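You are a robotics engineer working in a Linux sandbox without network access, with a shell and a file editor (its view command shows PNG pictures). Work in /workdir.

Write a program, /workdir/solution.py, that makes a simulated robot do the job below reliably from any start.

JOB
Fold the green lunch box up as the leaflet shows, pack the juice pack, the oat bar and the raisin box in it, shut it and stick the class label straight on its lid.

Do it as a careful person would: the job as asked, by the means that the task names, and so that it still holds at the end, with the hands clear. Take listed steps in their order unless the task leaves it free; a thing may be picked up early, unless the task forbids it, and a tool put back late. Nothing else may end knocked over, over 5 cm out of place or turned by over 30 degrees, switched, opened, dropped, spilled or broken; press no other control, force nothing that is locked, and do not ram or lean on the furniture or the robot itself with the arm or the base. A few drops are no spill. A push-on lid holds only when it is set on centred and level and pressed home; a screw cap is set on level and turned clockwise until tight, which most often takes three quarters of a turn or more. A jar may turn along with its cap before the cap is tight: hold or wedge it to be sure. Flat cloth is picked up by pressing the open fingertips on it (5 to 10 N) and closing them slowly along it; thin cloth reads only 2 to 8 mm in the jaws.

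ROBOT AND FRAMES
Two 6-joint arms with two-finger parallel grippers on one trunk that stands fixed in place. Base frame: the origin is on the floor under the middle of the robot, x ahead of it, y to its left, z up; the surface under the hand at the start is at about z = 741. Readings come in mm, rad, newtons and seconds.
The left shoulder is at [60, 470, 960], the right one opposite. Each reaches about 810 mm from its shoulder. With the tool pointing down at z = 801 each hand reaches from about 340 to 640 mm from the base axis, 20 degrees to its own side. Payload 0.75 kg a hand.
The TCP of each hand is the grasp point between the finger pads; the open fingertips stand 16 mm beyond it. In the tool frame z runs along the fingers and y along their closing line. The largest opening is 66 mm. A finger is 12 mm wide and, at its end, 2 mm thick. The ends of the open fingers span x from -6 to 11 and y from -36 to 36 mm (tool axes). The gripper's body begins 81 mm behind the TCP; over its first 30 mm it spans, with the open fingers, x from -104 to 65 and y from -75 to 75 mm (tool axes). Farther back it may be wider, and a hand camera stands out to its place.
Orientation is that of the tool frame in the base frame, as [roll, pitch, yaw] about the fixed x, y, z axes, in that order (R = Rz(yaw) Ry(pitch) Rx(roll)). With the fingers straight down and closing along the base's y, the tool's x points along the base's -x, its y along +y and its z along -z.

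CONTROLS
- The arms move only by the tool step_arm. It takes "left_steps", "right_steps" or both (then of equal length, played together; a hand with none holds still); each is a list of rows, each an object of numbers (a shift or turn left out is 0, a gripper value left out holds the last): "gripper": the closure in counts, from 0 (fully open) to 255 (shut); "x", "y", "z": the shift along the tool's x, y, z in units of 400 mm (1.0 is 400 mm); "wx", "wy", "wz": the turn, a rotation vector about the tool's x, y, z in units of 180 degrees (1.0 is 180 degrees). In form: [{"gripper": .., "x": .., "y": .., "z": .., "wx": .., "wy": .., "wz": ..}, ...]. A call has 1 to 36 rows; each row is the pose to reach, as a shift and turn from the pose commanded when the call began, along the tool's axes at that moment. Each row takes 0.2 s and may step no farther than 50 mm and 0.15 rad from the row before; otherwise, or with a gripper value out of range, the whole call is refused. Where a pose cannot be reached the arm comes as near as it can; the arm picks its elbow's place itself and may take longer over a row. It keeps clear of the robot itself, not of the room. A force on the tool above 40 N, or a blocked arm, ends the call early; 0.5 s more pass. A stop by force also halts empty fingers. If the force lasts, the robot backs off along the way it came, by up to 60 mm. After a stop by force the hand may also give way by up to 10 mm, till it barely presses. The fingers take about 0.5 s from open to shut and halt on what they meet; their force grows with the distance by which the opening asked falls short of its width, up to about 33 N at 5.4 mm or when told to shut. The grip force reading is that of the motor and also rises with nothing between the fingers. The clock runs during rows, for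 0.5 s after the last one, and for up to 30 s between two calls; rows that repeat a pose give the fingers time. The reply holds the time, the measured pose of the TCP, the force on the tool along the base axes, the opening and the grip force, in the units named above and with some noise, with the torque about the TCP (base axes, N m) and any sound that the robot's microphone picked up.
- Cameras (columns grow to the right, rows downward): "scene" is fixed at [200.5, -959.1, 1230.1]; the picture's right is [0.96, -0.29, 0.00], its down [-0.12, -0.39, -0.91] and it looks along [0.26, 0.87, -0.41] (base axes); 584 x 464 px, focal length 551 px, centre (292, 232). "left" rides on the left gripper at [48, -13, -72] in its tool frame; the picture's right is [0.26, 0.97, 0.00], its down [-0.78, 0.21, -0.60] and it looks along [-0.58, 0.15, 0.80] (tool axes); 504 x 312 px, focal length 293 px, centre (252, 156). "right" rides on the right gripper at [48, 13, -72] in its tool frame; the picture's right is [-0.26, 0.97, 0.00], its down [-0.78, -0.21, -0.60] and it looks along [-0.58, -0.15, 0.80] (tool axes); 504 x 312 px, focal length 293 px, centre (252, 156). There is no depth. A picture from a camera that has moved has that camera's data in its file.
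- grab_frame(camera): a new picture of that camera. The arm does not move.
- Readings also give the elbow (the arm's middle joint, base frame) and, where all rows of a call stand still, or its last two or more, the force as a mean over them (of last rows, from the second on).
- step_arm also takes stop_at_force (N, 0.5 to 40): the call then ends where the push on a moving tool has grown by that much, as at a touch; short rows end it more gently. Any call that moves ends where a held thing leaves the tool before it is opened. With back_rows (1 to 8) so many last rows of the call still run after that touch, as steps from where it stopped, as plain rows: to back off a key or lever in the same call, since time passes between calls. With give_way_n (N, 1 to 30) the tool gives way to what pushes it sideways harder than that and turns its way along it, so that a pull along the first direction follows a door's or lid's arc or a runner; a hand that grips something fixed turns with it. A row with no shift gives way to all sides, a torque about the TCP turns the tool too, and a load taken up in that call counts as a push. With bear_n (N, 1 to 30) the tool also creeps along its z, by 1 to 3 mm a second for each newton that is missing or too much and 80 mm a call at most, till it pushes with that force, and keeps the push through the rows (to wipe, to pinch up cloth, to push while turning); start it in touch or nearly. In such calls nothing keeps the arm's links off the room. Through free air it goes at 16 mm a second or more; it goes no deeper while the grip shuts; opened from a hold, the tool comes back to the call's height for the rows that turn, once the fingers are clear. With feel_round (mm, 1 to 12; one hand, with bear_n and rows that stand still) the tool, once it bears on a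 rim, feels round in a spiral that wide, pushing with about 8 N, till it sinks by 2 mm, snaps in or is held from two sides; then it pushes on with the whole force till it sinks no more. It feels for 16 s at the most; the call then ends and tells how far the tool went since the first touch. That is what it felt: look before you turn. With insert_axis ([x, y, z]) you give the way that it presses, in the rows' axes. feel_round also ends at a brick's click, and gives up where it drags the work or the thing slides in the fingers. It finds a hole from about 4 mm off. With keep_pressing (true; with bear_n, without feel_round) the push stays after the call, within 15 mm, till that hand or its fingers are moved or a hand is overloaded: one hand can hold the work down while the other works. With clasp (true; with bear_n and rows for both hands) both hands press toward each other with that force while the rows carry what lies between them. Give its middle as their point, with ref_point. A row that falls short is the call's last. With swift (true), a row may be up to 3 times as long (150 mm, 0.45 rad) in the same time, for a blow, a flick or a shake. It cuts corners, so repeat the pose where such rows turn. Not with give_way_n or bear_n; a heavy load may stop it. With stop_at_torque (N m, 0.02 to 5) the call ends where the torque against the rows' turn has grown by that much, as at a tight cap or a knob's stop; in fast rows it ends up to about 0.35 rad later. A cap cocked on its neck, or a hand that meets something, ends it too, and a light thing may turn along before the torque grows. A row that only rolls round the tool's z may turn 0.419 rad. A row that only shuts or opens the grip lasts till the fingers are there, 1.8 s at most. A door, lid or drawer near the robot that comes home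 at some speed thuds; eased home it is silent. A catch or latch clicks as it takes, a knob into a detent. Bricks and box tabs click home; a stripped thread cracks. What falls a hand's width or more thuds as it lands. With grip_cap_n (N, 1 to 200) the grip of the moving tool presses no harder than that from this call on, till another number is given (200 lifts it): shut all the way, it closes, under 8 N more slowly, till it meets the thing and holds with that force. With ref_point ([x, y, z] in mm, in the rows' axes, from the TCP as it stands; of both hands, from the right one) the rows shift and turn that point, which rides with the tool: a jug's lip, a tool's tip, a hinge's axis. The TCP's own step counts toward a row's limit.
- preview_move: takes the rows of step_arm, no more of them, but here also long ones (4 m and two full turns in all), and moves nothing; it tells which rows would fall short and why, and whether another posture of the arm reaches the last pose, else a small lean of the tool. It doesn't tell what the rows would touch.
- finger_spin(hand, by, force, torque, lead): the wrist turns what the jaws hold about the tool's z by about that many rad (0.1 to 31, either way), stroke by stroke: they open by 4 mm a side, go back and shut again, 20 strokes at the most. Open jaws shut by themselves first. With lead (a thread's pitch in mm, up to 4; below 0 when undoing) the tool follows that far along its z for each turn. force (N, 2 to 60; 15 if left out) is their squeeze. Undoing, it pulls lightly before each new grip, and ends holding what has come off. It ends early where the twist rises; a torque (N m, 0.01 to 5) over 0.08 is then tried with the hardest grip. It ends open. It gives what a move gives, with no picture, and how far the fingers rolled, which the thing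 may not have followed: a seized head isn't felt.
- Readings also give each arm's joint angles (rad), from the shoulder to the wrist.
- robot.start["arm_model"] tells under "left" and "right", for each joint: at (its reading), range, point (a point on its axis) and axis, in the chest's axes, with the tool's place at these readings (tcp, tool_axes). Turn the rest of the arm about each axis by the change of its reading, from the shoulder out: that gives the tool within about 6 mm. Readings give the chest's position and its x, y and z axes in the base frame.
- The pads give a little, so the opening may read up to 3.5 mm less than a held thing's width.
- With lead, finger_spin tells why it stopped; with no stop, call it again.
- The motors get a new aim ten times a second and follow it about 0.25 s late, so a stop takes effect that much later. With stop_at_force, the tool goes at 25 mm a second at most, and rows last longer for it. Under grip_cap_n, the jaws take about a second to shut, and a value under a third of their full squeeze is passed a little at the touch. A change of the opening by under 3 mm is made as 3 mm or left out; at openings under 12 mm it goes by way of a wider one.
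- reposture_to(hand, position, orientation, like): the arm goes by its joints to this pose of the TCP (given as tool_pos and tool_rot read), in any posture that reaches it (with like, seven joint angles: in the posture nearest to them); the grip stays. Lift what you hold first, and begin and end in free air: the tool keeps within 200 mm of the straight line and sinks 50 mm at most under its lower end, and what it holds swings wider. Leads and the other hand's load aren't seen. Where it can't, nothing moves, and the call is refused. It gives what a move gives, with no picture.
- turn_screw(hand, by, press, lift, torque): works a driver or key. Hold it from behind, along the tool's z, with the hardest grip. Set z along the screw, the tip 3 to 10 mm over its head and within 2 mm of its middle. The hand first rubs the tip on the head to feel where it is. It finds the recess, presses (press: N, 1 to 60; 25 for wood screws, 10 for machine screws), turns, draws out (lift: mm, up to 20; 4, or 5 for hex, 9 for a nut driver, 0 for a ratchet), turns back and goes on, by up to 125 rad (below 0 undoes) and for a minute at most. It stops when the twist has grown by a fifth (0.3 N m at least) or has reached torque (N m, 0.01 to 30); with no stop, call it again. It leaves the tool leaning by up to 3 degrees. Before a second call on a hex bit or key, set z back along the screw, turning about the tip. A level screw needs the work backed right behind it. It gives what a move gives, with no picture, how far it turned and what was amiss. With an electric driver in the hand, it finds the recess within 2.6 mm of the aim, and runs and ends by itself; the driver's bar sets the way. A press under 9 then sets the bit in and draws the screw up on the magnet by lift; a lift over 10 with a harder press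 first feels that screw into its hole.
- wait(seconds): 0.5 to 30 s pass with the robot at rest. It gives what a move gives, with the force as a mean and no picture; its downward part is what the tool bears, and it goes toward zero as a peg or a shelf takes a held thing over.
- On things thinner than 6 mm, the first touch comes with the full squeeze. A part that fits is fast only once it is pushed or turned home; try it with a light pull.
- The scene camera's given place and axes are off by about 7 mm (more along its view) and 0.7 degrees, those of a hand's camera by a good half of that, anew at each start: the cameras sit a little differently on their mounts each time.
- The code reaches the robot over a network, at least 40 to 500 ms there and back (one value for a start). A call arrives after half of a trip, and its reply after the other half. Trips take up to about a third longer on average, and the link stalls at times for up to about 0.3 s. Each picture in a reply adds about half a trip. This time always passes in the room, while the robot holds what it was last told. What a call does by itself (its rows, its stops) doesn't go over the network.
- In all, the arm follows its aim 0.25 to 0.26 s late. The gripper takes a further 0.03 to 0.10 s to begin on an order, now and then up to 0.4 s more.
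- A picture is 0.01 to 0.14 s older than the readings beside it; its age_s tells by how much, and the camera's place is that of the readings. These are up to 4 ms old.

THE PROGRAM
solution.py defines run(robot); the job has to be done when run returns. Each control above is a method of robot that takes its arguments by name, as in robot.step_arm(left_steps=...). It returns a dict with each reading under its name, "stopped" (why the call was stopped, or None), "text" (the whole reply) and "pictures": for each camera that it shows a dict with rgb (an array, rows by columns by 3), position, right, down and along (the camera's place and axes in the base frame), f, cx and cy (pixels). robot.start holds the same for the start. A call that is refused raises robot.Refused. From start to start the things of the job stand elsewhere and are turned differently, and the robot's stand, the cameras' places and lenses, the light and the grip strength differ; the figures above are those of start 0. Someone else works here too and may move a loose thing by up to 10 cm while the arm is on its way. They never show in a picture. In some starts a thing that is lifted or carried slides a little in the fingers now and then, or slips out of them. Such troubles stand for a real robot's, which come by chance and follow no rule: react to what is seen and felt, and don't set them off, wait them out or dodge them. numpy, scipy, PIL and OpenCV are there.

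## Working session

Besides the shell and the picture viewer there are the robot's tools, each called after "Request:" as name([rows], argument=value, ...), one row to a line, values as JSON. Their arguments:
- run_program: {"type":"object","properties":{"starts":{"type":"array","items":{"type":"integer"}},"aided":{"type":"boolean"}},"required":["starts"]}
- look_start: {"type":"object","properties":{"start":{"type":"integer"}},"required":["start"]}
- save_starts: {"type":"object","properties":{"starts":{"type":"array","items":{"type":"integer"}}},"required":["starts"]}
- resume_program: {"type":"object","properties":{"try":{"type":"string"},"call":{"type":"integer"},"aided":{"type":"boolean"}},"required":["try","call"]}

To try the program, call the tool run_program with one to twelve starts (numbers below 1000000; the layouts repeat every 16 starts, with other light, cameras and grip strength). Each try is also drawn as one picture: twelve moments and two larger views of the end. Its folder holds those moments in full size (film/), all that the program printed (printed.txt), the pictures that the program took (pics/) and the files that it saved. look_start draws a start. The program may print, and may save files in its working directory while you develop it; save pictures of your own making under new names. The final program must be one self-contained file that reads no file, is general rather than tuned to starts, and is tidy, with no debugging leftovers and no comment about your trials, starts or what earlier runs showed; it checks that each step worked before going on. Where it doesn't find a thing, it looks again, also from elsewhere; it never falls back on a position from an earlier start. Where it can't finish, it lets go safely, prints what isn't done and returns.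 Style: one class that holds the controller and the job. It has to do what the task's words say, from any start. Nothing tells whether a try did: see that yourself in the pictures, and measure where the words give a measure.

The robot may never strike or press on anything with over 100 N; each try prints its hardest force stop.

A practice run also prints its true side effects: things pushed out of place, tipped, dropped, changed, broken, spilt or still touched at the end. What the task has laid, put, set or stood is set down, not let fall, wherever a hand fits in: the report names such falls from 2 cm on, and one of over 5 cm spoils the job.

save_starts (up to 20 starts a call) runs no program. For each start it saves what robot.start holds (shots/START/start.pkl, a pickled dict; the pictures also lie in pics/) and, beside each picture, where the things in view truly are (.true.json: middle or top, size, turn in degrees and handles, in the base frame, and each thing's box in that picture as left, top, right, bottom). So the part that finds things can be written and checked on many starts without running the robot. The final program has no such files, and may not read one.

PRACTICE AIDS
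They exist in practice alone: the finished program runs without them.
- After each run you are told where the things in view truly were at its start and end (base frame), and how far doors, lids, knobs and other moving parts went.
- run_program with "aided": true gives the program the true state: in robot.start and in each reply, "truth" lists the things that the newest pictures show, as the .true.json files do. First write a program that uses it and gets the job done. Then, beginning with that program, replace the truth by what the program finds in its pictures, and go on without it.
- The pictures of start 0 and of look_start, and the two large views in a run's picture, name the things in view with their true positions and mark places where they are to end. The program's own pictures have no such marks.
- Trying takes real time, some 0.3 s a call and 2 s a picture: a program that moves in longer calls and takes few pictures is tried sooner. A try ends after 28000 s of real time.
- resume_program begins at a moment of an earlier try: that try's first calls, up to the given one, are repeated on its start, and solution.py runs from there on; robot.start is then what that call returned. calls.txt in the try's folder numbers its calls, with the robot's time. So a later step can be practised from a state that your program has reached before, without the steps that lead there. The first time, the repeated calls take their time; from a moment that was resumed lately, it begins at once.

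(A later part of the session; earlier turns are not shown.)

```bash
cd /workdir/dev; python - <<'E'
from ed import *
s=open('harness.py').read()
s=s.replace("'left joints','right joints'))]","'left joints','right joints','stops so far'))]").replace("print('  !',s.n,*extra)","print('  !',s.n,' '.join(extra).split(';')[0][:110])")
s=s.replace("""def run(robot):""","""    def true_table(s,i):
        cx,cy,n,d=((346,-134,-7,135),(406,114,31,279),(318,360,54,147),(354,-8,14,157),(355,-97,-1,120),(324,430,55,105),(297,25,12,164),(347,133,12,133),(309,389,52,226),(340,28,14,145),(195,639,54,136),(377,-28,4,115),(413,209,15,194),(417,-10,0,219),(506,25,-13,119),(372,-6,12,211))[i%16]
        s.table=shift(vec(cx,cy,s.state[TABLE]))@turn(Z,n)@shift(-d*X)
        s.things['leaflet']=SimpleNamespace(body=solid(np.vstack([corners((485,600),(-350,350),(0,)),corners((580,600),(-350,350),(200,))]),20),pose=s.table)
    def angles(s,cam='scene'):
        s.snap(cam); T=s.robot.truth; print('   now',' '.join('%s=%.0f'%(abbr(n),T[t]['now']) for n,t in TN.items() if t in T and abs(T[t]['now'])>2))
def run(robot):""")
open('harness.py','w').write(s)
put('10','''
    @staticmethod
    def inverse(hand, poses, bend):
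        """Joint angles for each pose, with the wrist bent down (bend = 1) or up (-1)."""
        poses = np.asarray(poses)
        x, y, z = np.moveaxis(poses[..., :3, 3] - HAND * poses[..., :3, 2] - SHOULDER[hand], -1, 0)
        waist = np.arctan2(y, x)
        elbow = np.arccos(np.clip((x * x + y * y + z * z - UPPER_ARM ** 2 - FOREARM ** 2) / (2 * UPPER_ARM * FOREARM), -1, 1))
        shoulder = np.arctan2(np.hypot(x, y), z) - np.arctan2(FOREARM * np.sin(elbow), UPPER_ARM + FOREARM * np.cos(elbow))
        x, y, z = np.moveaxis(poses[..., :3, :3], (-2, -1), (0, 1))
        x, y = x * np.cos(waist) + y * np.sin(waist), y * np.cos(waist) - x * np.sin(waist)
        x, z = x * np.cos(shoulder + elbow) - z * np.sin(shoulder + elbow), z * np.cos(shoulder + elbow) + x * np.sin(shoulder + elbow)
        return np.stack([waist, shoulder - ELBOW_OFFSET, elbow + ELBOW_OFFSET, np.arctan2(bend * y[2], bend * x[2]),
                         bend * np.arccos(np.clip(z[2], -1, 1)), np.arctan2(bend * z[1], -bend * z[0])], -1)

    @staticmethod
    def joint_room(qs):
        """How far (rad) a run of postures keeps from the joints' ends, from a straight wrist and from a jump."""
        room = np.minimum(np.minimum(qs - JOINT_LOW, JOINT_HIGH - qs), np.abs(qs[..., 4:5]) - 0.2).min((-2, -1))
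        return np.minimum(room, 0.8 - np.abs(np.diff(qs, axis=-2)).max((-2, -1), initial=0))
''')
put('40','''
    def course(self, legs):
        """The poses and openings of a whole stroke, in coarse steps."""
        waypoints = sum(legs.values(), [])
        return self.rows(waypoints[:1] + waypoints, swing=12)

    def choose(self, make, variants, moving=(), touching=(), margin=0.0):
        """The hand, first posture and variant for a stroke. make(**variant) gives its legs, each a list of waypoints."""
        panels = self.cloud(self.box_bodies(without=moving) or [(self.plate, np.eye(4))])
        options = []
        for rank, variant in enumerate(variants):
            poses, openings = self.course(make(**variant))
            for hand, bend in itertools.product(self.workers, (1, -1)):
                qs = self.inverse(hand, poses, bend)
                room = self.joint_room(qs)
                if room > margin:
                    cost = 0.2 * rank / len(variants) - min(room, 0.25) + 0.01 * norm(qs[0] - self.posture(hand))
                    options.append((cost, hand, qs, openings, variant))
        for _, hand, qs, openings, variant in sorted(options, key=lambda option: option[0]):
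            if self.stroke_is_clear(hand, qs, openings, self.obstacles(hand, touching, PARKED), panels):
                return hand, qs[0], variant
        return None

    def obstacles(self, hand, without=(), other_posture=None):
        """Points on everything but the box and this arm."""
        other = HANDS[hand == 'left']
        other_arm = self.arm_bodies(other, self.posture(other) if other_posture is None else other_posture, OPEN)
        return self.cloud(self.room_bodies(without) + other_arm + [(self.pedestal, shift(SHOULDER[hand]))])

    def travel(self, hand, goal, opening=None):
        """Takes a hand to a true posture and makes it the working hand."""
        if hand != self.hand:
            self.park(self.hand)
        opening = self.opening[hand] if opening is None else opening
        qs = self.route(hand, goal, opening) - self.offsets(hand)
        self.hand = hand
        self.drive(hand, qs, [opening] * len(qs))
        if np.abs(self.read_joints(hand) - qs[-1]).max() > 0.2:
            self.reposture(hand, qs[-1])

    def park(self, hand):
        if np.abs(self.posture(hand) - PARKED).max() > 0.15:
            self.hand = hand
            self.travel(hand, PARKED, OPEN)

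    def begin(self, make, variants, moving=(), touching=(), may_shift=True):
        """Brings a hand to the start of a stroke, checks that the box is still there, and gives the stroke's legs."""
        for _ in range(8):
            choice = self.choose(make, variants, moving, touching)
            if choice is None:
                if not may_shift:
                    break
                self.make_way(make, variants, moving, touching)
                continue
            hand, q, variant = choice
            planned, opening = make(**variant)['enter'][0]
            self.travel(hand, q, opening)
            self.loosen(1.0, 0.5)
            if not self.observe([self.snap(hand)], scales=(2.5, 1, 1)):
                self.review()
                continue
            self.variant, legs = variant, make(**variant)
            if norm(legs['enter'][0][0][:3, 3] - planned[:3, 3]) < 15:
                return legs
        raise Setback('the hand cannot get at the box')

    def placed(self, place):
        """The estimate with the box at another place (x, y, yaw)."""
        state = self.state.copy()
        state[PLACE] = place
        return state

    def elbow_room(self, places):
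        """For each place, how far the box would keep from the other things, and its floor from the table's edge."""
        own = apply(inv(self.footing()), self.cloud(self.box_bodies()))[::5]
        others = cKDTree(self.cloud(self.room_bodies()))
        room = []
        for place in places:
            footing = self.footing(self.placed(place))
            inside = apply(inv(self.table) @ footing, self.panels['floor'].body.corners)[:, 0].min()
            room.append(min(others.query(apply(footing, own), distance_upper_bound=40)[0].min(), inside))
        return np.array(room)

    def make_way(self, make, variants, moving, touching):
        """Shifts the box to the nearest place where the stroke can be made."""
        state, here = self.state, self.state[PLACE]
        handles = self.handles()
        steps = corners(*[np.arange(-240, 241, 30)] * 2, np.arange(-180, 180, 15) if handles else (0,))
        moves = np.array([self.footing(self.placed(here + step)) for step in steps]) @ inv(self.footing())
        room = np.full(len(steps), -1.0)
        for variant in variants:
            poses = moves[:, None] @ np.array(self.course(make(**variant))[0])
            for hand, bend in itertools.product(self.workers, (1, -1)):
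                room = np.maximum(room, self.joint_room(self.inverse(hand, poses, bend)))
        cost = norm(steps * (1, 1, 2), axis=1) - 800 * np.minimum(room, 0.25)
        least = min(self.elbow_room([here])[0] - 3, 22)
        for i in np.argsort(cost):
            places = here + np.outer(spread(0, 1, 20 / (1 + norm(steps[i] * (1, 1, 3)))), steps[i])
            if room[i] < 0.08 or self.elbow_room(places[-1:])[0] < least or self.elbow_room(places).min() < least:
                continue
            self.state = self.placed(places[-1])
            possible = self.choose(make, variants, moving, touching, 0.08)
            self.state = state
            if possible and any(self.slide(places[:1 + len(places) // parts], handles) for parts in (1, 2)):
                return
        raise Setback('there is no room to turn the box')
''')
sub('00',"OPEN = 66.0\n","PARKED = vec(0, -0.9, 2.45, 0, 1.0, 0)\nOPEN = 66.0\n")
sub('00',"CREASES = slice","PLACE = [BOX_X, BOX_Y, YAW]\nCREASES = slice")
drop('fold_legs','fold')
put('60','''
    def pinch(self, name, alongs, enough=19):
        """Bends a flat panel up: one finger pins the card behind the crease, the other lifts the edge."""
        for dip in (2.4, 2.0, 2.8, 1.5, 2.4, 3.3, 1.0, 2.0):
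            if self.angle(name) > enough:
                return
            variants = choices(tilt=(50, 40), dip=(dip,), along=alongs, pitch=(0, 12, -12), flip=(1, -1))
            legs = self.begin(lambda **variant: self.pinch_legs(name, **variant), variants, self.carried_by(name))
            push = 25 if self.angle(name) < 5 else 16
            self.move(legs['enter'], stride=15)
            self.settle(legs['enter'][-1], 1.2)
            with contextlib.suppress(Setback):
                self.move(legs['touch'], stride=4)
                self.move(legs['press'], dwell=2, push=push)
                self.move(legs['squeeze'] * 2 + legs['lift'], swing=8, push=push)
            self.let_go()
            self.state = self.bent({name: self.angle(name) + 20})
            self.review([([name], 0, 50)])
        raise Setback(f'the {name} does not come off the table')

    def let_go(self, rise=70):
        """Opens the fingers where they are and draws them back."""
        tool = self.tool()
        self.move([(shift(2 * Z) @ tool, OPEN), (shift(4 * Z) @ tool @ shift(-rise * Z), OPEN)])

    def grip_legs(self, name, edge, heading, flip, states, depth=17.0, opening=30.0, sink=2.0):
        """Takes a panel by its faces at a point of its edge, with the wrist toward heading, and leads it through states."""
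        grip = frame(vec(*edge, CARD / 2), -vec(*polar(1, heading), 0), flip * Z)
        poses = [self.panel_poses(state)[name] @ grip for state in states]
        first = poses[0].copy()
        first[:3, 3] = apply(self.panel_poses()[name], grip[:3, 3])
        aside = first @ shift(-flip * np.clip((first[2, 3] - self.state[TABLE] - 12) / 2, 5, opening / 2) * Y)
        reach = min(depth, (aside[2, 3] - self.state[TABLE] - 4) / max(-first[2, 2], 0.01))
        held = [pose @ shift(depth * Z) for pose in poses]
        return dict(enter=[self.at_tip(aside @ shift(ahead * Z), wide, OUTER * flip)
                           for ahead, wide in ((-50, opening + 20), (-12, opening), (reach, opening))],
                    grip=[self.at_tip(first @ shift(reach * Z), 9), self.at_tip(held[0], 0)],
                    lead=[self.at_tip(shift(-sink * Z) @ pose, 0) for pose in held[1:]],
                    leave=[self.at_tip(held[-1] @ shift(-back * Z), wide)
                           for back, wide in ((0, 12), (0, 24), (depth + 12, 24), (depth + 55, OPEN))])

    def swing(self, name, *angles):
        """The states in which a crease goes through these angles."""
        return [self.bent({name: angle}) for a, b in zip(angles, angles[1:]) for angle in spread(a, b, 6)]

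    def lead(self, legs):
        self.move(legs['enter'], stride=12)
        self.move(legs['grip'], stride=8, dwell=2)
        self.move(legs['lead'])
        self.move(legs['leave'])

    def handles(self):
        """The raised panels by which the box can be led: name, point of the edge, heading, angle."""
        found = []
        if self.angle('front') > 16:
            angles = [self.angle('front')] if self.angle('front') > 50 else (90, 65, 40)
            found += [('front', (x, -112.7), -90 + lean, angle) for lean in (0, 25, -25) for angle in angles for x in (35, -35)]
        return found

    def slide_legs(self, places, handle, flip):
        name, edge, heading, angle = handle
        states = self.swing(name, max(self.angle(name), 39), angle)
        for place in places:
            states.append(states[-1].copy())
            states[-1][PLACE] = place
        return self.grip_legs(name, edge, heading, flip, states, sink=0)

    def drag_legs(self, places, spin):
        spots = [apply(self.footing(self.placed(place)), vec(0, 45, CARD)) for place in places]
        poses = [frame(spot, -Z, vec(*polar(1, spin), 0)) for spot in spots]
        return dict(enter=[self.at_tip(shift(height * Z) @ poses[0], OPEN) for height in (80, 8, 1)],
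                    lead=[self.at_tip(pose, OPEN) for pose in poses], leave=[self.at_tip(shift(90 * Z) @ poses[-1], OPEN)])

    def slide(self, places, handles):
        """Slides the box along places, by a raised panel or else under the fingertips. False if no hand can."""
        if handles:
            make, variants = partial(self.slide_legs, places), choices(handle=handles, flip=(1, -1))
        else:
            make, variants = partial(self.drag_legs, places), choices(spin=self.state[YAW] + vec(0, 180))
        if not self.choose(make, variants, self.panels):
            return False
        legs = self.begin(make, variants, self.panels, may_shift=False)
        if handles:
            self.lead(legs)
            doubts = [([self.variant['handle'][0]], 10, 100)]
        else:
            self.move(legs['enter'], stride=15)
            self.move(legs['lead'][:1], push=8)
            self.move(legs['lead'], stride=15, push=8)
            self.move(legs['lead'][-1:])
            self.move(legs['leave'])
            doubts = []
        self.state = self.placed(places[-1])
        self.review(doubts, slide=12)
        return True

    def wall_legs(self, name, side, peak, flip, lean=0):
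        states = self.swing(name, max(self.angle(name), 38 + lean / 4), peak, self.spring_back(peak) + 4)
        if name == 'front':
            return self.grip_legs(name, (35 * SIDES[side], -112.7), -90 + SIDES[side] * lean, flip, states)
        ear = f'{side} back ear'
        for i, state in enumerate(states):
            state[self.panels[ear].index] *= max(1 - i / 8, 0)
        return self.grip_legs(ear, (130 * SIDES[side], 104), 90 - SIDES[side] * lean, flip, states)

    def raise_wall(self, name, variants):
        """Takes a wall by its faces and bends it so far over that it springs back to nearly upright."""
        self.lead(self.begin(partial(self.wall_legs, name), variants, self.carried_by(name)))
        self.state = self.bent({name: self.spring_back(self.variant['peak'])})
        self.review([([name], 10, 100)], slide=12)
''')
sub('60',"""                    lift=[held(a) for a in spread(lean, 90 + tilt, 6)],
                    leave=[at(heel, 75 + tilt, OPEN, INNER), at(heel, 60 + tilt, OPEN, INNER),
                           at(heel + (15, 0) + polar(80, 60 + tilt), 60 + tilt, OPEN, INNER)])""","""                    lift=[held(a) for a in spread(lean, 90 + tilt, 7.6)],
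                    leave=[at(heel + polar(75, 90 + tilt), 90 + tilt, OPEN, INNER)])""")
sub('00',"import itertools\n","import contextlib\nimport itertools\nfrom functools import partial\n")
s=open('harness.py').read()
s=s.replace("    def true_things(s):","""    def slide(s,places,h):
        r=super().slide(places,h)
        if r: print('slid',places[-1]-places[0],'to',places[-1],s.variant)
        return r
    def begin(s,make,*a,**k):
        L=super().begin(make,*a,**k); print('begin',s.robot.n,getattr(make,'func',make).__name__,[x for x in getattr(make,'args',[]) if isinstance(x,str)],s.hand,*s.variant.values()); return L
    def true_things(s):""")
open('harness.py','w').write(s)
sub('60',"self.begin(lambda **variant: self.pinch_legs(name, **variant), variants","self.begin(partial(self.pinch_legs, name), variants")
E
cd ..; python dev/build.py 025 end <<'E'
def test(j):
    j.true_table(12); j.cheat=True
    j.pinch('front',(40,-40)); j.verbose=1
    j.raise_wall('front',choices(side=list(SIDES),peak=(143,),flip=(1,-1))); j.mark('front'); j.verbose=0
    j.pinch('left back ear',(78,)); j.mark('ear'); j.verbose=1
    j.raise_wall('back',choices(side=['left'],peak=(140,),flip=(1,-1),lean=(30,))); j.mark('back')
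E
python dev/mock.py 12 | cut -c1-150
```

```text
resume 025_start12 23
START 12 cpu 7 pics 9
begin 25 pinch_legs ['front'] left 50 2.4 40 0 1
begin 39 wall_legs ['front'] left right 143 1
== MARK front 45 t 28.8 cpu 2
begin 47 pinch_legs ['left back ear'] left 40 2.4 78 0 1
== MARK ear 58 t 37.6 cpu 2
ip=(1,-1),lean=(30,))); j.mark('back')
    ~~~~~~~~~~~~^^^^^^^^^^^^^^^^^^^^^^^^^^^^^^^^^^^^^^^^^^^^^^^^^^^^^^^^^^^^^^^^^^
  File "/workdir/solution.py", line 1052, in raise_wall
    self.lead(self.begin(partial(self.wall_legs, name), variants, self.carried_by(name)))
              ~~~~~~~~~~^^^^^^^^^^^^^^^^^^^^^^^^^^^^^^^^^^^^^^^^^^^^^^^^^^^^^^^^^^^^^^^^
  File "/workdir/solution.py", line 1118, in begin
    L=super().begin(make,*a,**k); print('begin',s.robot.n,getattr(make,'func',make).__name__,[x for x in getattr(make,'args',[]) if isinstance(x,str)]
  File "/workdir/solution.py", line 800, in begin
    self.make_way(make, variants, moving, touching)
    ~~~~~~~~~~~~~^^^^^^^^^^^^^^^^^^^^^^^^^^^^^^^^^^
  File "/workdir/solution.py", line 870, in make_way
    raise Setback('there is no room to turn the box')
Setback: there is no room to turn the box

== MARK end 58 t 37.6 cpu 7
```

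```bash
cd /workdir/dev; python - <<'E'
s=open('harness.py').read()
s=s.replace("    def true_things(s):","""    def why(s,make,variants,moving=(),hand='left',chart=True):
        R=np.arange(260,661,50); A=np.arange(-180,180,10); M=np.full((len(R),len(A)),-1.); PP=s.panel_poses()
        for v in variants:
            poses,_=s.course(make(**v)); B=[(b,p) for p in poses for b in [s.lens[hand]]+s.gripper]
            g={n:s.gap(B,apply(PP[n],s.panels[n].body.cloud)) for n in s.panels if n not in moving}; g['table']=min(apply(p,b.corners)[:,2].min() for b,p in B)-s.state[TABLE]
            bad={n:round(x) for n,x in g.items() if x<2.5}
            if bad: print(*v.values(),bad); continue
            mv=np.array([[s.footing(s.placed((60+r,SHOULDER[hand][1],a))) for a in A] for r in R])@inv(s.footing())
            for b in(1,-1): M=np.maximum(M,s.joint_room(s.inverse(hand,mv[:,:,None]@np.array(poses),b)))
        d=s.state[:3]-SHOULDER[hand]; print('    -180     -90      0        90   now r %.0f yaw %.0f'%(norm(d[:2]),wrap(s.state[YAW]-bearing(d))))
        for r,m in zip(R,M):
            if chart and m.max()>0: print(r,''.join('#' if x>.15 else '+' if x>0 else '.' for x in m))
    def true_things(s):""")
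s=s.replace("print(traceback.format_exc()[-900:])","print(*['%s:%d'%(f.name,f.lineno) for f in traceback.extract_tb(e.__traceback__)][1:],repr(e))").replace("except Exception: print","except Exception as e: print")
open('harness.py','w').write(s)
E
cd ..; python dev/build.py 025 end <<'E'
def test(j):
    j.true_table(12); j.cheat=True
    j.why(partial(j.pinch_legs,'front'),choices(tilt=(40,),along=(40,-40),pitch=(0,12,-12),flip=(1,-1)),j.carried_by('front'))
    j.state=j.bent({'front':22})
    j.why(partial(j.wall_legs,'front'),choices(side=list(SIDES),peak=(143,),flip=(1,-1)),j.carried_by('front'))
    j.state=j.bent({'front':75,'left back ear':23})
    j.why(partial(j.wall_legs,'back'),choices(side=['left'],peak=(140,130),flip=(1,-1),lean=(30,45)),j.carried_by('back'))
E
python dev/mock.py 12 | cut -c1-150
```

```text
resume 025_start12 23
START 12 cpu 1 pics 0
    -180     -90      0        90   now r 439 yaw -18
260 ###########################+########
310 ###########################+########
360 ###########################+########
410 ###########################+########
460 ###########################+########
510 #######+...+############+.+.+.+#####
560 ####+.........+########+.......+####
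610 ##+.............+###+.............+#
660 +.................+.................
    -180     -90      0        90   now r 439 yaw -18
260 #######+...+############++...++#####
310 #######+...+###########+.......+####
360 #######+...+##########+.........+###
410 ######++...++#######+.............+#
460 ####++.......++####+...............+
510 +#+.............+#+.................
left 140 1 30 {'left front ear': 0}
left 140 1 45 {'left inner': 2, 'table': -6}
left 140 -1 30 {'left front ear': 0}
left 140 -1 45 {'left inner': 1, 'table': -7}
    -180     -90      0        90   now r 439 yaw -18
260 ##+++++########+.......+############
310 +.......+######+.......+########++++
360 .........++####+++++...+#####++.....
410 ...........+#######++.+####++.......
460 ............+######+++####+.........
510 .............+###########+..........
560 ..............##########+...........
610 ...............##+++++#+............
660 ...............+++++.++.............
== MARK end 23 t 0.0 cpu 2
```

```bash
cd /workdir/dev; python - <<'E'
from ed import *
sub('60',"""        for i, state in enumerate(states):
            state[self.panels[ear].index] *= max(1 - i / 8, 0)
""","""        course = np.interp(range(len(states)), (0, np.argmax([state @ self.direction(name) for state in states]), len(states)),
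                           (self.angle(ear), -bow, 5))
        for state, angle in zip(states, course):
            state[self.panels[ear].index] = angle
""")
sub('60',"peak, flip, lean=0):","peak, flip, lean=0, bow=0):")
E
cd ..; python dev/build.py 025 end <<'E'
def test(j):
    j.true_table(12); j.cheat=True
    j.state=j.bent({'front':75,'left back ear':23})
    j.why(partial(j.wall_legs,'back'),choices(side=['left'],peak=(148,142),flip=(1,-1),lean=(30,40,50),bow=(12,)),j.carried_by('back'))
E
python dev/mock.py 12 | cut -c1-150
```

```text
resume 025_start12 23
START 12 cpu 1 pics 0
left 148 1 30 12 {'left front ear': 2, 'table': 2}
left 148 1 40 12 {'left inner': 0, 'table': -2}
left 148 -1 30 12 {'table': 2}
left 148 1 50 12 {'left inner': -2, 'table': -8}
left 148 -1 40 12 {'left inner': 0, 'table': -3}
left 148 -1 50 12 {'left inner': -3, 'table': -8}
left 142 1 50 12 {'table': 2}
left 142 -1 50 12 {'table': 2}
    -180     -90      0        90   now r 439 yaw -18
260 ##+++++#######+.........+###########
310 +.......+#####++........#######+++++
360 ..........+####+++++...+####++......
410 ...........+######++++.+###+........
460 ............+######++++###+.........
510 .............+####+++####+..........
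560 ..............+#+++.++##+...........
610 ...............++....+++............
660 .................+++..+.............
== MARK end 23 t 0.0 cpu 1
```

```bash
cd /workdir; python dev/build.py 025 end <<'E'
def test(j):
    j.true_table(12); j.cheat=True
    j.pinch('front',(40,-40)); j.verbose=1
    j.raise_wall('front',choices(side=list(SIDES),peak=(143,),flip=(1,-1))); j.angles(); j.mark('front'); j.verbose=0
    j.pinch('left back ear',(78,)); j.angles(); j.mark('ear'); j.verbose=1
    j.raise_wall('back',choices(side=['left'],peak=(143,),flip=(1,-1),lean=(35,),bow=(12,))); j.angles(); j.mark('back')
E
python dev/mock.py 12 | cut -c1-150 | tail -4
```

```text
resume 025_start12 23
   now 
== MARK back 77 t 63.2 cpu 3
== MARK end 77 t 63.2 cpu 3
```

Request:
resume_program(try="025_start12", call=23, aided=true)

```text
start 12: the program ran to its end; ended at 183 s after 73 calls; force stops 0; side effects: none; picture: runs/031_start12/film.png
truly, at the start (base frame, mm): green lunch box middle [413.0, 209.0, 737.0], turned -55.0 degrees; juice pack middle [436.0, -248.0, 750.0], turned -49.0 degrees; green lunch box inside top [416.0, 212.0, 738.0], turned -55.0 degrees; oat bar middle [576.0, -106.0, 744.0], turned 146.0 degrees; raisin box middle [448.0, -85.0, 744.0], turned 93.0 degrees; class label middle [435.0, 546.0, 811.0], turned -91.0 degrees; green lunch box left back ear middle [410.0, 353.0, 737.0], turned to 0.0 degrees (shut 90.0, open 0.0); green lunch box back wall middle [480.0, 257.0, 737.0], turned to -0.0 degrees (shut 90.0, open 0.0); green lunch box left outer wall middle [339.0, 313.0, 737.0], turned to -0.0 degrees (shut 90.0, open 0.0); green lunch box left wall top middle [320.0, 340.0, 737.0], turned to 0.0 degrees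 (shut 90.0, open 0.0); green lunch box left lid wing middle [484.0, 393.0, 737.0], turned to 0.0 degrees (shut 90.0, open 0.0); green lunch box lid middle [547.0, 305.0, 737.0], turned to -0.0 degrees (shut 90.0, open 0.0); green lunch box right front ear middle [415.0, 65.0, 737.0], turned to -0.0 degrees (shut 90.0, open 0.0); green lunch box left inner wall middle [302.0, 365.0, 737.0], turned to 0.0 degrees (shut 90.0, open 0.0); green lunch box left front ear middle [277.0, 259.0, 737.0], turned to -0.0 degrees (shut 90.0, open 0.0); green lunch box front wall middle [345.0, 161.0, 737.0], turned to 0.0 degrees (shut 90.0, open 0.0)
truly, at the end (base frame, mm): green lunch box middle [493.0, 229.0, 737.0], turned -69.0 degrees; juice pack middle [436.0, -248.0, 750.0], turned -49.0 degrees; green lunch box inside top [497.0, 230.0, 738.0], turned -69.0 degrees; oat bar middle [576.0, -106.0, 744.0], turned 146.0 degrees; raisin box middle [448.0, -85.0, 744.0], turned 93.0 degrees; class label middle [435.0, 546.0, 811.0], turned -91.0 degrees; green lunch box left back ear middle [527.0, 367.0, 747.0], turned to 25.0 degrees (shut 90.0, open 0.0); green lunch box left inner wall middle [424.0, 407.0, 737.0], turned to 0.1 degrees (shut 90.0, open 0.0); green lunch box left outer wall middle [447.0, 348.0, 737.0], turned to 0.0 degrees (shut 90.0, open 0.0); label feeder middle [478.0, 545.0, 773.0], turned -91.0 degrees; green lunch box left lid wing middle [608.0, 389.0, 737.0], turned to 0.1 degrees (shut 90.0, open 0.0); green lunch box left front ear middle [390.0, 316.0, 762.0], turned to -1.2 degrees (shut 90.0, open 0.0); green lunch box back wall middle [571.0, 259.0, 737.0], turned to -0.0 degrees (shut 90.0, open 0.0); green lunch box lid middle [647.0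, 288.0, 737.0], turned to 0.0 degrees (shut 90.0, open 0.0); green lunch box front wall middle [433.0, 205.0, 763.0], turned to 67.2 degrees (shut 90.0, open 0.0); green lunch box tuck flap middle [719.0, 317.0, 737.0], turned to 0.0 degrees (shut 90.0, open 0.0)
truly, parts that move: green lunch box left back ear turns from 90 (shut) to 0 (open) degrees: 0 at the start, 0 to 58.5 on the way, 25 at the end; green lunch box back wall turns from 90 (shut) to 0 (open) degrees: -0 at the start, -1.3 to 1.3 on the way, -0 at the end; green lunch box left outer wall turns from 90 (shut) to 0 (open) degrees: -0 at the start, -0 to 0.3 on the way, 0 at the end; green lunch box left wall top turns from 90 (shut) to 0 (open) degrees: 0 at the start, 0 to 0.2 on the way, 0.2 at the end; green lunch box left lid wing turns from 90 (shut) to 0 (open) degrees: 0 at the start, 0 to 0.1 on the way, 0.1 at the end; green lunch box lid turns from 90 (shut) to 0 (open) degrees: -0 at the start, -0 to 0.2 on the way, 0 at the end; green lunch box right front ear turns from 90 (shut) to 0 (open) degrees: -0 at the start, -1.2 to -0 on the way, -1.2 at the end; green lunch box left inner wall turns from 90 (shut) to 0 (open) degrees: 0 at the start, 0 to 0.2 on the way, 0.1 at the end
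```

```bash
/workdir/dev/o.sh xxx
```

```text
# 031_start12
obs0 25 l ok 95/99 mv 0 0  | d[-0.7  3.2 -0.4] -0.2 t0 
begin 25 pinch_legs ['front'] left 50 2.4 40 0 1
obs1 33 sl ok 150/188 mv 46 -0 fr:6 | d[-2.3  3.2 -0.5] -0.0 t0 
obs2 35 l ok 93/97 mv 1 0  | d[-1.7  2.9 -0.4] -0.1 t0 
begin 35 pinch_legs ['front'] left 50 2.0 40 0 1
obs3 43 sl FAIL 22/170 mv 0 0  | d[-2.6 57.3 37.6] -0.1 t8 fr=24
obs4 45 sl ok 166/201 mv 51 -1  | d[-3.3  2.3 -0.5] 0.7 t0 
obs5 48 l ok 89/105 mv 0 0  | d[-3.   2.3 -0.6] 0.7 t0 
begin 48 wall_legs ['front'] left left 143 1
  mv 49 err [-0.9  0.8  1.3] F [-4.  0.  4.] w 30/30.5 0 d[-3.   2.3 -0.6] 0.7 t0 
  mv 50 err [ 0.4 -0.7  3.5] F [ 6. -1. -6.] w 0/2.5 33 d[-1.9  3.9  1.4] 0.7 t2 fr=33
  mv 51 err [ 2.8 -0.2  4.5] F [7. 2. 2.] w 0/2.2 33 d[-1.1  3.4 -0.6] 0.7 t0 fr=79 lfe=-1 rfe=-1
  mv 52 err [-0.4 -0.4  0.8] F [ 0.  0. -4.] w 66/66.0 0 d[-1.1  3.4 -0.6] 0.7 t0 fr=69 lfe=-1 rfe=-1
obs6 54 sl ok 148/183 mv 2 0 fr:69 | d[-2.3  2.1 -0.6] 0.3 t0 lfe=-1 rfe=-1
   now fr=69
== MARK front 55 t 106.9 cpu 4
obs7 57 l ok 61/71 mv 1 0  | d[-2.6  2.9 -0.8] 0.1 t0 
begin 57 pinch_legs ['left back ear'] left 40 2.4 78 -12 1
  ! 61 stopped in row 9 (left hand): the held thing left the tool
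obs8 64 sl ok 143/177 mv 1 -0 lbe:26 | d[-3.6  3.1 -0.7] 0.6 t0 fr=69 lbe=19
obs9 66 l ok 71/87 mv 0 0 lbe:16 | d[-3.3  2.8 -0.7] 0.2 t0 fr=69 lbe=19
begin 66 pinch_legs ['left back ear'] left 40 2.0 78 0 1
  ! 74 stopped in row 9 (left hand): the held thing left the tool
obs10 77 sl ok 148/181 mv 1 -2 fr:65 lbe:30 | d[-2.9  0.7 -0.7] -0.1 t0 fr=68 lbe=29
   now fr=68 lbe=29
== MARK ear 78 t 138.9 cpu 5
obs11 80 l ok 49/59 mv 1 -1  | d[-2.9  1.8 -0.6] 0.5 t0 lbe=29
begin 80 slide_legs [] left ('front', (35, -112.7), -90, np.float64(68.5)) 1
  mv 81 err [1.5 2.7 9. ] F [-7. -3.  3.] w 30/30.2 0 d[-2.9  1.8 -0.6] 0.5 t0 lbe=29
  mv 82 err [ 2.8 -0.7  7.5] F [-7. -4.  2.] w 0/2.5 33 d[-2.4  2.7 -0.6] 0.5 t0 lbe=29
  mv 83 err [3.8 2.7 9.7] F [10.  2. -5.] w 0/2.2 32 d[22.8 -6.3  2.4] -12.5 t1 fr=67 lbe=29
  mv 84 err [2.2 1.9 9.3] F [ 2.  1. -4.] w 66/66.0 0 d[22.8 -6.3 -0.6] -13.5 t0 fr=67 lbe=29
obs12 86 sl ok 131/186 mv 6 1 fr:73 lbe:28 | d[-2.7  2.1 -0.6] -0.0 t0 fr=67
slid [  0. -30. -15.] to [491.  232.2 288.1] {'handle': ('front', (35, -112.7), -90, np.float64(68.5)), 'flip': 1}
obs13 88 l ok 24/25 mv 1 0  | d[-3.2  3.  -0.9] -0.2 t0 
begin 88 wall_legs ['back'] left left 143 -1 35 12
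  mv 89 err [ 2.7  3.9 10.4] F [-1.  2.  3.] w 30/30.0 0 d[-1.6  1.4 -0.9] 0.8 t0 lbe=27
  mv 90 err [2.8 4.9 9.4] F [ 3.  8. -6.] w 0/0.0 26 d[ 5.  -4.1 -0.9] 1.8 t0 lbe=25
  mv 92 err [1.6 3.3 8.7] F [-1. -7.  2.] w 0/0.0 25 d[ 5.  -4.1 -0.9] 1.8 t0 lbe=25
  mv 93 err [ 2.3  4.4 10.8] F [ 0.  2. -5.] w 66/66.0 0 d[ 5.  -4.1 -0.9] 1.8 t0 lbe=25
obs14 95 sl ok 145/164 mv 11 2 fr:64 ba:-0 lbe:26 | d[-3.6  2.9 -0.9] 0.1 t0 fr=67
   now fr=67 lbe=25
== MARK back 96 t 181.9 cpu 8
== MARK end 96 t 181.9 cpu 8
```

```bash
cd /workdir/dev; python - <<'E'
from ed import *
sub('60',"""                    leave=[at(heel + polar(75, 90 + tilt), 90 + tilt, OPEN, INNER)])""","""                    leave=[at(heel + (0, 3), 75 + tilt, OPEN, INNER), at(heel + (0, 4), 110, OPEN, INNER),
                           at(heel + (15, 0) + polar(80, 110), 110, OPEN, INNER)])""")
sub('60',"            self.let_go()\n","            self.move(legs['leave'])\n")
drop('let_go')
sub('10',"                self.push = 0.0\n","                self.push = 0.0\n                self.adrift.add(hand)\n")
sub('10',"pose, self.read_joints(hand)\n\n","pose, self.read_joints(hand)\n        self.adrift.discard(hand)\n\n")
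sub('00',"        self.push = 0.0\n","        self.push = 0.0\n        self.adrift = set()\n")
sub('40',"if np.abs(self.read_joints(hand) - qs[-1]).max() > 0.2:","if hand in self.adrift or np.abs(self.read_joints(hand) - qs[-1]).max() > 0.2:")
s=open('harness.py').read().replace("KEEP=('aim',","KEEP=('aim','adrift','push','variant',"); open('harness.py','w').write(s)
E
cd ..; python dev/build.py 031 end <<'E'
def test(j):
    j.cheat=True; j.verbose=1; j.adrift.add('left')
    j.raise_wall('back',choices(side=['left'],peak=(143,),flip=(1,-1),lean=(35,),bow=(12,))); j.angles(); j.mark('back')
E
```

```text
resume 031_start12 96
```

Request:
resume_program(try="031_start12", call=96, aided=true)

```text
start 12: the program ran to its end; ended at 228 s after 19 calls; force stops 0; side effects: none; picture: runs/032_start12/film.png
truly, at the start (base frame, mm): green lunch box middle [413.0, 209.0, 737.0], turned -55.0 degrees; juice pack middle [436.0, -248.0, 750.0], turned -49.0 degrees; green lunch box inside top [416.0, 212.0, 738.0], turned -55.0 degrees; oat bar middle [576.0, -106.0, 744.0], turned 146.0 degrees; raisin box middle [448.0, -85.0, 744.0], turned 93.0 degrees; class label middle [435.0, 546.0, 811.0], turned -91.0 degrees; green lunch box left back ear middle [410.0, 353.0, 737.0], turned to 0.0 degrees (shut 90.0, open 0.0); green lunch box back wall middle [480.0, 257.0, 737.0], turned to -0.0 degrees (shut 90.0, open 0.0); green lunch box left outer wall middle [339.0, 313.0, 737.0], turned to -0.0 degrees (shut 90.0, open 0.0); green lunch box left wall top middle [320.0, 340.0, 737.0], turned to 0.0 degrees (shut 90.0, open 0.0); green lunch box left lid wing middle [484.0, 393.0, 737.0], turned to 0.0 degrees (shut 90.0, open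 0.0); green lunch box lid middle [547.0, 305.0, 737.0], turned to -0.0 degrees (shut 90.0, open 0.0); green lunch box right front ear middle [415.0, 65.0, 737.0], turned to -0.0 degrees (shut 90.0, open 0.0); green lunch box left inner wall middle [302.0, 365.0, 737.0], turned to 0.0 degrees (shut 90.0, open 0.0); green lunch box left front ear middle [277.0, 259.0, 737.0], turned to -0.0 degrees (shut 90.0, open 0.0); green lunch box front wall middle [345.0, 161.0, 737.0], turned to 0.0 degrees (shut 90.0, open 0.0)
truly, at the end (base frame, mm): green lunch box middle [410.0, 222.0, 737.0], turned -82.0 degrees; juice pack middle [436.0, -248.0, 750.0], turned -49.0 degrees; green lunch box inside top [414.0, 222.0, 738.0], turned -82.0 degrees; oat bar middle [576.0, -106.0, 744.0], turned 146.0 degrees; raisin box middle [448.0, -85.0, 744.0], turned 93.0 degrees; green lunch box left lid wing middle [529.0, 347.0, 813.0], turned to -1.5 degrees (shut 90.0, open 0.0); green lunch box left back ear middle [467.0, 349.0, 756.0], turned to 1.8 degrees (shut 90.0, open 0.0); green lunch box left wall top middle [389.0, 380.0, 737.0], turned to 0.3 degrees (shut 90.0, open 0.0); green lunch box left inner wall middle [384.0, 412.0, 738.0], turned to 0.1 degrees (shut 90.0, open 0.0); green lunch box left outer wall middle [393.0, 348.0, 737.0], turned to 0.6 degrees (shut 90.0, open 0.0); label feeder middle [478.0, 545.0, 773.0], turned -91.0 degrees; green lunch box lid middle [543.0, 240.0, 813.0], turned to -0.4 degrees (shut 90.0, open 0.0); green lunch box left front ear middle [328.0, 330.0, 761.0], turned to -1.1 degrees (shut 90.0, open 0.0); green lunch box back wall middle [484.0, 232.0, 757.0], turned to 43.9 degrees (shut 90.0, open 0.0); green lunch box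 tuck flap middle [599.0, 248.0, 867.0], turned to 0.0 degrees (shut 90.0, open 0.0); green lunch box front wall middle [344.0, 213.0, 762.0], turned to 63.1 degrees (shut 90.0, open 0.0)
truly, parts that move: green lunch box left back ear turns from 90 (shut) to 0 (open) degrees: 0 at the start, -15.2 to 58.5 on the way, 1.8 at the end; green lunch box back wall turns from 90 (shut) to 0 (open) degrees: -0 at the start, -1.3 to 95.6 on the way, 43.9 at the end; green lunch box left outer wall turns from 90 (shut) to 0 (open) degrees: -0 at the start, -0 to 2.6 on the way, 0.6 at the end; green lunch box left wall top turns from 90 (shut) to 0 (open) degrees: 0 at the start, 0 to 0.3 on the way, 0.3 at the end; green lunch box left lid wing turns from 90 (shut) to 0 (open) degrees: 0 at the start, -3.6 to 0.3 on the way, -1.5 at the end; green lunch box lid turns from 90 (shut) to 0 (open) degrees: -0 at the start, -0.4 to 0.1 on the way, -0.4 at the end; green lunch box right front ear turns from 90 (shut) to 0 (open) degrees: -0 at the start, -1.2 to -0 on the way, -1.2 at the end; green lunch box left inner wall turns from 90 (shut) to 0 (open) degrees: 0 at the start, 0 to 0.2 on the way, 0.1 at the end
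```

```bash
/workdir/dev/o.sh xxx
```

```text
# 032_start12
obs0 99 l ok 35/38 mv 1 0  | d[-3.   2.4 -1. ] -0.0 t0 fr=67
begin 99 slide_legs [] left ('front', (35, -112.7), -90, np.float64(64.27156778467172)) 1
  mv 100 err [-1.1 -1.2 -0.4] F [-6. -3.  2.] w 30/30.0 0 d[-3.   2.4 -1. ] -0.0 t0 fr=67
  mv 101 err [1.  0.1 0.2] F [-6. -3.  2.] w 0/2.2 33 d[-3.   2.4 -1. ] -0.0 t0 
  mv 102 err [-1.   0.3  0.3] F [ 7.  1. -4.] w 0/2.2 33 d[-24.6 -53.7  -0. ] -14.0 t0 fr=63
  mv 103 err [-0.7  1.2  0.3] F [ 7.  1. -5.] w 66/66.0 0 d[-24.6 -53.7  -1. ] -15.0 t0 fr=63
obs1 105 sl ok 144/197 mv 2 0 fr:74 | d[-2.3  1.9 -1. ] -0.2 t0 fr=63
slid [-60.   0. -15.] to [431.6 224.6 275.9] {'handle': ('front', (35, -112.7), -90, np.float64(64.27156778467172)), 'flip': 1}
obs2 107 l ok 50/53 mv 1 -0  | d[-2.3  2.5 -1.1] -0.1 t0 
begin 107 wall_legs ['back'] left left 143 -1 35 12
  mv 108 err [-0.5 -0.5  0.3] F [-1.  2.  3.] w 30/30.2 0 d[-2.3  2.5 -1.1] -0.1 t0 
  mv 109 err [0.2 1.6 3. ] F [ 1.  8. -4.] w 0/6.5 22 d[-14.1 -32.5   4.9] -7.1 t6 ba=15 lbe=22
  mv 111 err [-0.4  0.4  2.3] F [-2. -6.  6.] w 0/4.5 33 d[  1.4 -19.1  -0.1] 0.9 t1 ba=60 lbe=-8 lw=-2
  mv 112 err [1.1 0.1 0.5] F [ 1.  0. -6.] w 66/66.0 0 d[  2.2 -21.2  -1.1] 1.9 t0 ba=44 lbe=2 lw=-2
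obs3 114 sl ok 146/162 mv 24 1 ba:43 | d[-3.1  2.1 -1. ] 0.6 t0 lbe=2
   now fr=63 ba=44
== MARK back 115 t 226.3 cpu 3
== MARK end 115 t 226.3 cpu 3
```

```bash
cd /workdir/dev; python - <<'E'
from ed import *
drop('swing')
sub('00','def solid(','''def through(*keys, spacing=6.0):
    """Rows of numbers that run through the key rows in even steps."""
    keys = np.array(keys, float)
    return np.vstack([keys[:1]] + [np.linspace(a, b, int(np.abs(b - a).max() / spacing) + 2)[1:] for a, b in zip(keys, keys[1:])])


def solid(''')
put('60','''
    def grip_legs(self, name, edge, heading, flip, poses, slacks=(), axis=None, depth=17.0, opening=30.0):
        """Takes a panel by its faces at a point of its edge, with the wrist toward heading, and leads it through poses.

        With slack, the hand stays behind the panel by that angle about the axis, and only the outer fingertip pushes it.
        """
        grip = frame(vec(*edge, CARD / 2), -vec(*polar(1, heading), 0), flip * Z)
        first = poses[0] @ grip
        first[:3, 3] = apply(self.panel_poses()[name], grip[:3, 3])
        aside = first @ shift(-flip * np.clip((first[2, 3] - self.state[TABLE] - 12) / 2, 5, opening / 2) * Y)
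        reach = min(depth, (aside[2, 3] - self.state[TABLE] - 4) / max(-first[2, 2], 0.01))
        grip = grip @ shift(depth * Z)
        axis = self.panels[name].axis if axis is None else axis
        back = shift(-CARD / 2 * Z) @ grip
        lead = [self.at_tip(pose @ turn(axis, -slack, back[:3, 3]) @ back, 4 + depth * sin(min(slack, 90)) + slack / 15, OUTER * flip)
                if slack else self.at_tip(pose @ grip, 0) for pose, slack in itertools.zip_longest(poses, slacks)]
        return dict(enter=[self.at_tip(aside @ shift(ahead * Z), wide, OUTER * flip)
                           for ahead, wide in ((-50, opening + 20), (-12, opening), (reach, opening))],
                    grip=[self.at_tip(first @ shift(reach * Z), 9), lead[0]],
                    lead=lead[1:],
                    leave=[self.at_tip(poses[-1] @ grip @ shift(-out * Z), wide)
                           for out, wide in ((0, 12), (0, 24), (depth + 12, 24), (depth + 55, OPEN))])

    def pose_of(self, name, angles):
        return self.panel_poses(self.bent(angles))[name]

    def slide_legs(self, places, handle, flip):
        name, edge, heading, angle = handle
        poses = [self.pose_of(name, {name: a}) for a in spread(max(self.angle(name), 39), angle, 6)]
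        poses += [self.footing(self.placed(place)) @ inv(self.footing()) @ poses[-1] for place in places]
        return self.grip_legs(name, edge, heading, flip, poses)

    def wall_legs(self, name, side, peak, flip, lean=0):
        x, ear = SIDES[side], f'{side} back ear'
        start, rest = max(self.angle(name), 38 + lean / 3), self.spring_back(peak) + 4
        if name == 'front':
            over = [(140, 0), (154, 20), (peak, 60)]
            angles, slacks = through((start, 0), *over, *over[::-1], (rest, 0)).T
            return self.grip_legs(name, (35 * x, -112.7), -90 + x * lean, flip, [self.pose_of(name, {name: a}) for a in angles], slacks)
        if self.angle(name) < 30:
            poses = [self.pose_of(ear, {name: a, ear: e}) for a, e in through((start, self.angle(ear)), (115, 0), (60, 5))]
            return self.grip_legs(ear, (130 * x, 104), 90 - x * lean, flip, poses)
        over = [(133, 0), (peak, 32)]
        angles, slacks = through((start, 0), *over, *over[::-1], (rest, 0)).T
        poses = [self.pose_of(name, {name: a}) for a in angles]
        return self.grip_legs(ear, (110 * x, 109.7), 90 - x * lean, flip, poses, slacks, X, depth=26)

    def raise_wall(self, name, variants):
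        """Takes a wall by its faces and bends it so far over that it springs back to nearly upright."""
        self.lead(self.begin(partial(self.wall_legs, name), variants, self.carried_by(name)))
        self.state = self.bent({name: self.spring_back(self.variant['peak'])})
        self.review([([name], 0, 100)], slide=12)

    def ear_legs(self, name, peak, flip, lean, tilt=6):
        """While the ear is turned, the far end of its wall is pressed on the table, so that the box does not turn along."""
        panel = self.panels[name]
        x, y = panel.out[0], self.panels[panel.parent].out[1]
        footing = self.footing()
        keys = (self.angle(name), 0), (50, tilt), (peak, tilt), (peak, tilt), (100, tilt), (self.spring_back(peak) + 3, 0)
        poses = [footing @ turn(-x * Y, heel, vec(100 * x, 0, 0)) @ inv(footing) @ self.pose_of(name, {name: angle})
                 for angle, heel in through(*keys)]
        return self.grip_legs(name, (131 * x, 103.5 * y), y * (90 - x * lean), flip, poses)

    def fold_ear(self, name, variants):
        self.lead(self.begin(partial(self.ear_legs, name), variants, [name]))
        self.state = self.bent({name: self.spring_back(self.variant['peak'])})
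        self.review([([name], 0, 110)], slide=15)
''')
E
cd ..; python dev/build.py 032 end <<'E'
def test(j):
    j.cheat=True; j.verbose=1
    V=choices(side=['left','right'],peak=(157,),flip=(1,-1),lean=(35,42))
    if MOCK: j.why(partial(j.wall_legs,'back'),V,j.carried_by('back'))
    j.raise_wall('back',V); j.angles(); j.mark('back')
    for n in ('left front ear','right front ear','left back ear','right back ear'):
        V=choices(peak=(145,) if 'front' in n else (132,125),lean=(10,25,40,-5) if 'front' in n else (45,55),flip=(1,-1))
        if MOCK: j.why(partial(j.ear_legs,n),V,[n])
        j.fold_ear(n,V); j.angles(); j.mark(abbr(n))
E
python dev/mock.py 12 | cut -c1-150
```

```text
resume 032_start12 115
START 12 cpu 34 pics 0
left 157 1 35 {'left front ear': -8}
left 157 1 42 {'left front ear': -7}
left 157 -1 35 {'left front ear': -8}
right 157 1 35 {'right front ear': -8}
left 157 -1 42 {'left front ear': -7}
right 157 1 42 {'right front ear': -8}
right 157 -1 35 {'right front ear': -8}
right 157 -1 42 {'right front ear': -8}
    -180     -90      0        90   now r 429 yaw -47
test:1182 raise_wall:1063 begin:1147 begin:809 make_way:879 Setback('there is no room to turn the box')
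== MARK end 115 t 0.0 cpu 35
```

```bash
cd /workdir/dev; python - <<'E'
from ed import *
put('60','''
    def wall_legs(self, name, side, peak, flip, lean=0):
        x, ear = SIDES[side], f'{side} back ear'
        start, rest = max(self.angle(name), 38 + lean / 3), self.spring_back(peak) + 4
        if name == 'front':
            over = [(140, 0), (154, 20), (peak, 60)]
            angles, slacks = through((start, 0), *over, *over[::-1], (rest, 0)).T
            return self.grip_legs(name, (35 * x, -112.7), -90 + x * lean, flip, [self.pose_of(name, {name: a}) for a in angles], slacks)
        keys = (start, self.angle(ear)), (peak, -12), (peak, -12), (peak, -12), (rest, 5)
        return self.grip_legs(ear, (130 * x, 104), 90 - x * lean, flip, [self.pose_of(ear, {name: a, ear: e}) for a, e in through(*keys)], depth=20)
''')
E
cd ..; python dev/build.py 032 end <<'E'
def test(j):
    j.cheat=True; j.verbose=1
    V=choices(side=['left','right'],peak=(145,142),flip=(1,-1),lean=(35,42))
    j.raise_wall('back',V); j.angles(); j.mark('back')
    for n in ('left front ear','right front ear','left back ear','right back ear'):
        V=choices(peak=(145,) if 'front' in n else (132,125),lean=(10,25,40,-5) if 'front' in n else (45,55),flip=(1,-1))
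        if MOCK: j.why(partial(j.ear_legs,n),V,[n])
        j.fold_ear(n,V); j.angles(); j.mark(abbr(n))
E
python dev/mock.py 12 | cut -c1-150
```

```text
resume 032_start12 115
START 12 cpu 25 pics 19
begin 117 wall_legs ['back'] left left 145 -1 35
   now fr=63 ba=44
== MARK back 125 t 17.0 cpu 1
145 40 -1 {'lid': 1, 'left wing': 1}
    -180     -90      0        90   now r 429 yaw -47
260 ############+..+####################
310 #######+####+++#####################
360 ####++++####+#######################
410 ##+++++#####+#############+.......+#
460 +++#########+###########+...........
510 ..+#########+#########+.............
560 ....+#######+#######+...............
610 .....+############+.................
660 .......######+###+..................
begin 127 ear_legs ['left front ear'] left 145 -5 1
   now fr=63 ba=44
== MARK lfe 135 t 35.0 cpu 2
145 40 1 {'lid': 1, 'right wing': -1}
    -180     -90      0        90   now r 429 yaw -47
260 ###+..+#############################
310 ####+++####+########################
360 ######+####+++######################
410 ############++++####+.......+#######
460 ################+++...........######
510 ################+...............+###
560 ######+#######+...................+#
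610 +############+......................
660 .+###+######........................
begin 137 ear_legs ['right front ear'] left 145 10 1
   now fr=63 ba=44
== MARK rfe 145 t 49.4 cpu 3
132 45 1 {'lid': 0, 'left wing': -5}
132 45 -1 {'lid': 1}
132 55 1 {'front': -6}
125 45 1 {'left wing': -5}
132 55 -1 {'left front ear': 2}
125 55 1 {'front': -5}
125 55 -1 {'left front ear': 2}
    -180     -90      0        90   now r 429 yaw -47
260 ........++++++.....................+
310 ...........++..++...................
360 ...............+++..................
410 ................+++.................
460 .................++++...............
510 ..................++................
560 ............+.......................
begin 147 slide_legs [] left ('front', (35, -112.7), -90, np.float64(63.15809256082728)) 1
slid [30. 60. 45.] to [438.3 278.6 322.4] {'handle': ('front', (35, -112.7), -90, np.float64(63.15809256082728)), 'flip': 1}
begin 155 ear_legs ['left back ear'] left 125 45 -1
   now fr=63 ba=44
== MARK lbe 162 t 75.2 cpu 10
132 45 1 {'lid': 1}
132 45 -1 {'lid': 0, 'right wing': 0}
132 55 1 {'right front ear': 2}
132 55 -1 {'front': -6}
125 45 -1 {'right wing': 0}
125 55 1 {'right front ear': 2}
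125 55 -1 {'front': -6}
    -180     -90      0        90   now r 424 yaw -11
260 .....++++++........+................
310 ..++..++............................
360 ++++................................
410 +++.................................
460 ++................................++
510 +..................................+
560 ......+.............................
test:1180 fold_ear:1076 begin:1142 begin:809 make_way:879 Setback('there is no room to turn the box')
== MARK end 162 t 75.2 cpu 26
```

```bash
cd /workdir/dev; python - <<'E'
from ed import *
put('60','''
    def ear_legs(self, name, peak, flip, lean, rock=0, tilt=6):
        """While the ear is turned, the far end of its wall is pressed on the table, so that the box does not turn along."""
        panel = self.panels[name]
        wall = self.panels[panel.parent]
        x, y = panel.out[0], wall.out[1]
        footing = self.footing()
        keys = (self.angle(name), 0, 0), (60, tilt, rock), *[(peak, tilt, rock)] * 2, (90, tilt, rock), (self.spring_back(peak) + 3, 0, 0)
        poses = [footing @ turn(-x * Y, heel, vec(100 * x, 0, 0)) @ turn(-wall.axis, back, wall.pivot) @ inv(footing)
                 @ self.pose_of(name, {name: angle}) for angle, heel, back in through(*keys)]
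        return self.grip_legs(name, (131 * x, 103.5 * y), y * (90 - x * lean), flip, poses)
''')
E
cd ..; python dev/build.py 032 end <<'E'
def test(j):
    j.state=j.bent({'back':74,'front':80,'left front ear':75}); n='left back ear'
    for peak,leans in ((130,(48,53)),(115,(32,40))):
      for rock in (0,25):
        j.why(partial(j.ear_legs,n),choices(peak=(peak,),lean=leans,flip=(1,-1),rock=(rock,)),[n])
E
python dev/mock.py 12 | cut -c1-150
```

```text
resume 032_start12 115
START 12 cpu 1 pics 0
130 48 1 0 {'left wing': 0}
130 53 1 0 {'front': -3}
    -180     -90      0        90   now r 429 yaw -47
260 .........++#++......................
310 ..........+++..++...................
360 ..........+++.+##++.................
410 ..............++##+.................
460 ...............++##+................
510 ................+++.................
560 ............+.......................
130 48 1 25 {'lid': -15, 'flap': -4, 'left wing': -14}
130 48 -1 25 {'lid': -16, 'flap': -16, 'left wing': 0}
130 53 1 25 {'lid': -16, 'flap': -3, 'left wing': -13}
130 53 -1 25 {'lid': -16, 'flap': -18}
    -180     -90      0        90   now r 429 yaw -47
115 32 1 0 {'left wing': -12}
115 32 -1 0 {'flap': -1}
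115 40 1 0 {'left wing': -10}
    -180     -90      0        90   now r 429 yaw -47
260 ++++..............................++
360 ..................+.................
410 .........+++......++................
460 ...........++......++...+...........
510 ............#++.....+..+............
560 ............+#+++...+.++............
610 .............++++...................
115 32 1 25 {'lid': -16, 'flap': -15, 'left wing': -15}
115 32 -1 25 {'lid': -19, 'flap': -25, 'left wing': -15}
115 40 1 25 {'lid': -15, 'flap': -4, 'left wing': -12}
115 40 -1 25 {'lid': -14, 'flap': -16, 'left wing': -8}
    -180     -90      0        90   now r 429 yaw -47
== MARK end 115 t 0.0 cpu 1
```

```bash
cd /workdir/dev; python - <<'E'
from ed import *
put('60','''
    def ear_legs(self, name, peak, flip, lean, tilt=6):
        """While the ear is turned, the far end of its wall is pressed on the table, so that the box does not turn along."""
        panel = self.panels[name]
        x, y = panel.out[0], self.panels[panel.parent].out[1]
        footing = self.footing()
        keys = (self.angle(name), 0), (60, tilt), *[(peak, tilt)] * 2, (90, tilt), (self.spring_back(peak) + 3, 0)
        poses = [footing @ turn(-x * Y, heel, vec(100 * x, 0, 0)) @ inv(footing) @ self.pose_of(name, {name: angle})
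                 for angle, heel in through(*keys)]
        edge = np.interp(lean, (0, 40), (131, 145)) * x, np.interp(lean, (0, 40), (103.5, 95.5)) * y
        return self.grip_legs(name, edge, y * (90 - x * lean), flip, poses, depth=20)
''')
E
cd ..; python dev/build.py 032 end <<'E'
def test(j):
    j.state=j.bent({'back':74,'front':80,'left front ear':75,'right front ear':75})
    for n in ('left back ear','right back ear'):
      for peak,leans in ((132,(42,48,54)),):
        j.why(partial(j.ear_legs,n),choices(peak=(peak,),lean=leans,flip=(1,-1)),[n])
E
python dev/mock.py 12 | cut -c1-150
```

```text
resume 032_start12 115
START 12 cpu 1 pics 0
132 42 1 {'lid': 2, 'left wing': 1}
132 42 -1 {'lid': 2}
132 48 1 {'front': -2}
132 54 1 {'front': -11}
132 54 -1 {'front': 0}
    -180     -90      0        90   now r 429 yaw -47
260 .........++++.......................
310 .........++++..++...................
360 ...............+#+..................
410 ...............++#+.................
460 ................++++................
510 .................+..................
132 42 1 {'lid': 2}
132 42 -1 {'lid': 2, 'right wing': 2}
132 48 -1 {'front': -2}
132 54 1 {'front': -1}
132 54 -1 {'front': -11}
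    -180     -90      0        90   now r 429 yaw -47
260 ......++++..........................
310 ..++..+++...........................
360 .+#+................................
410 +#++................................
460 +++................................+
510 .+..................................
== MARK end 115 t 0.0 cpu 1
```

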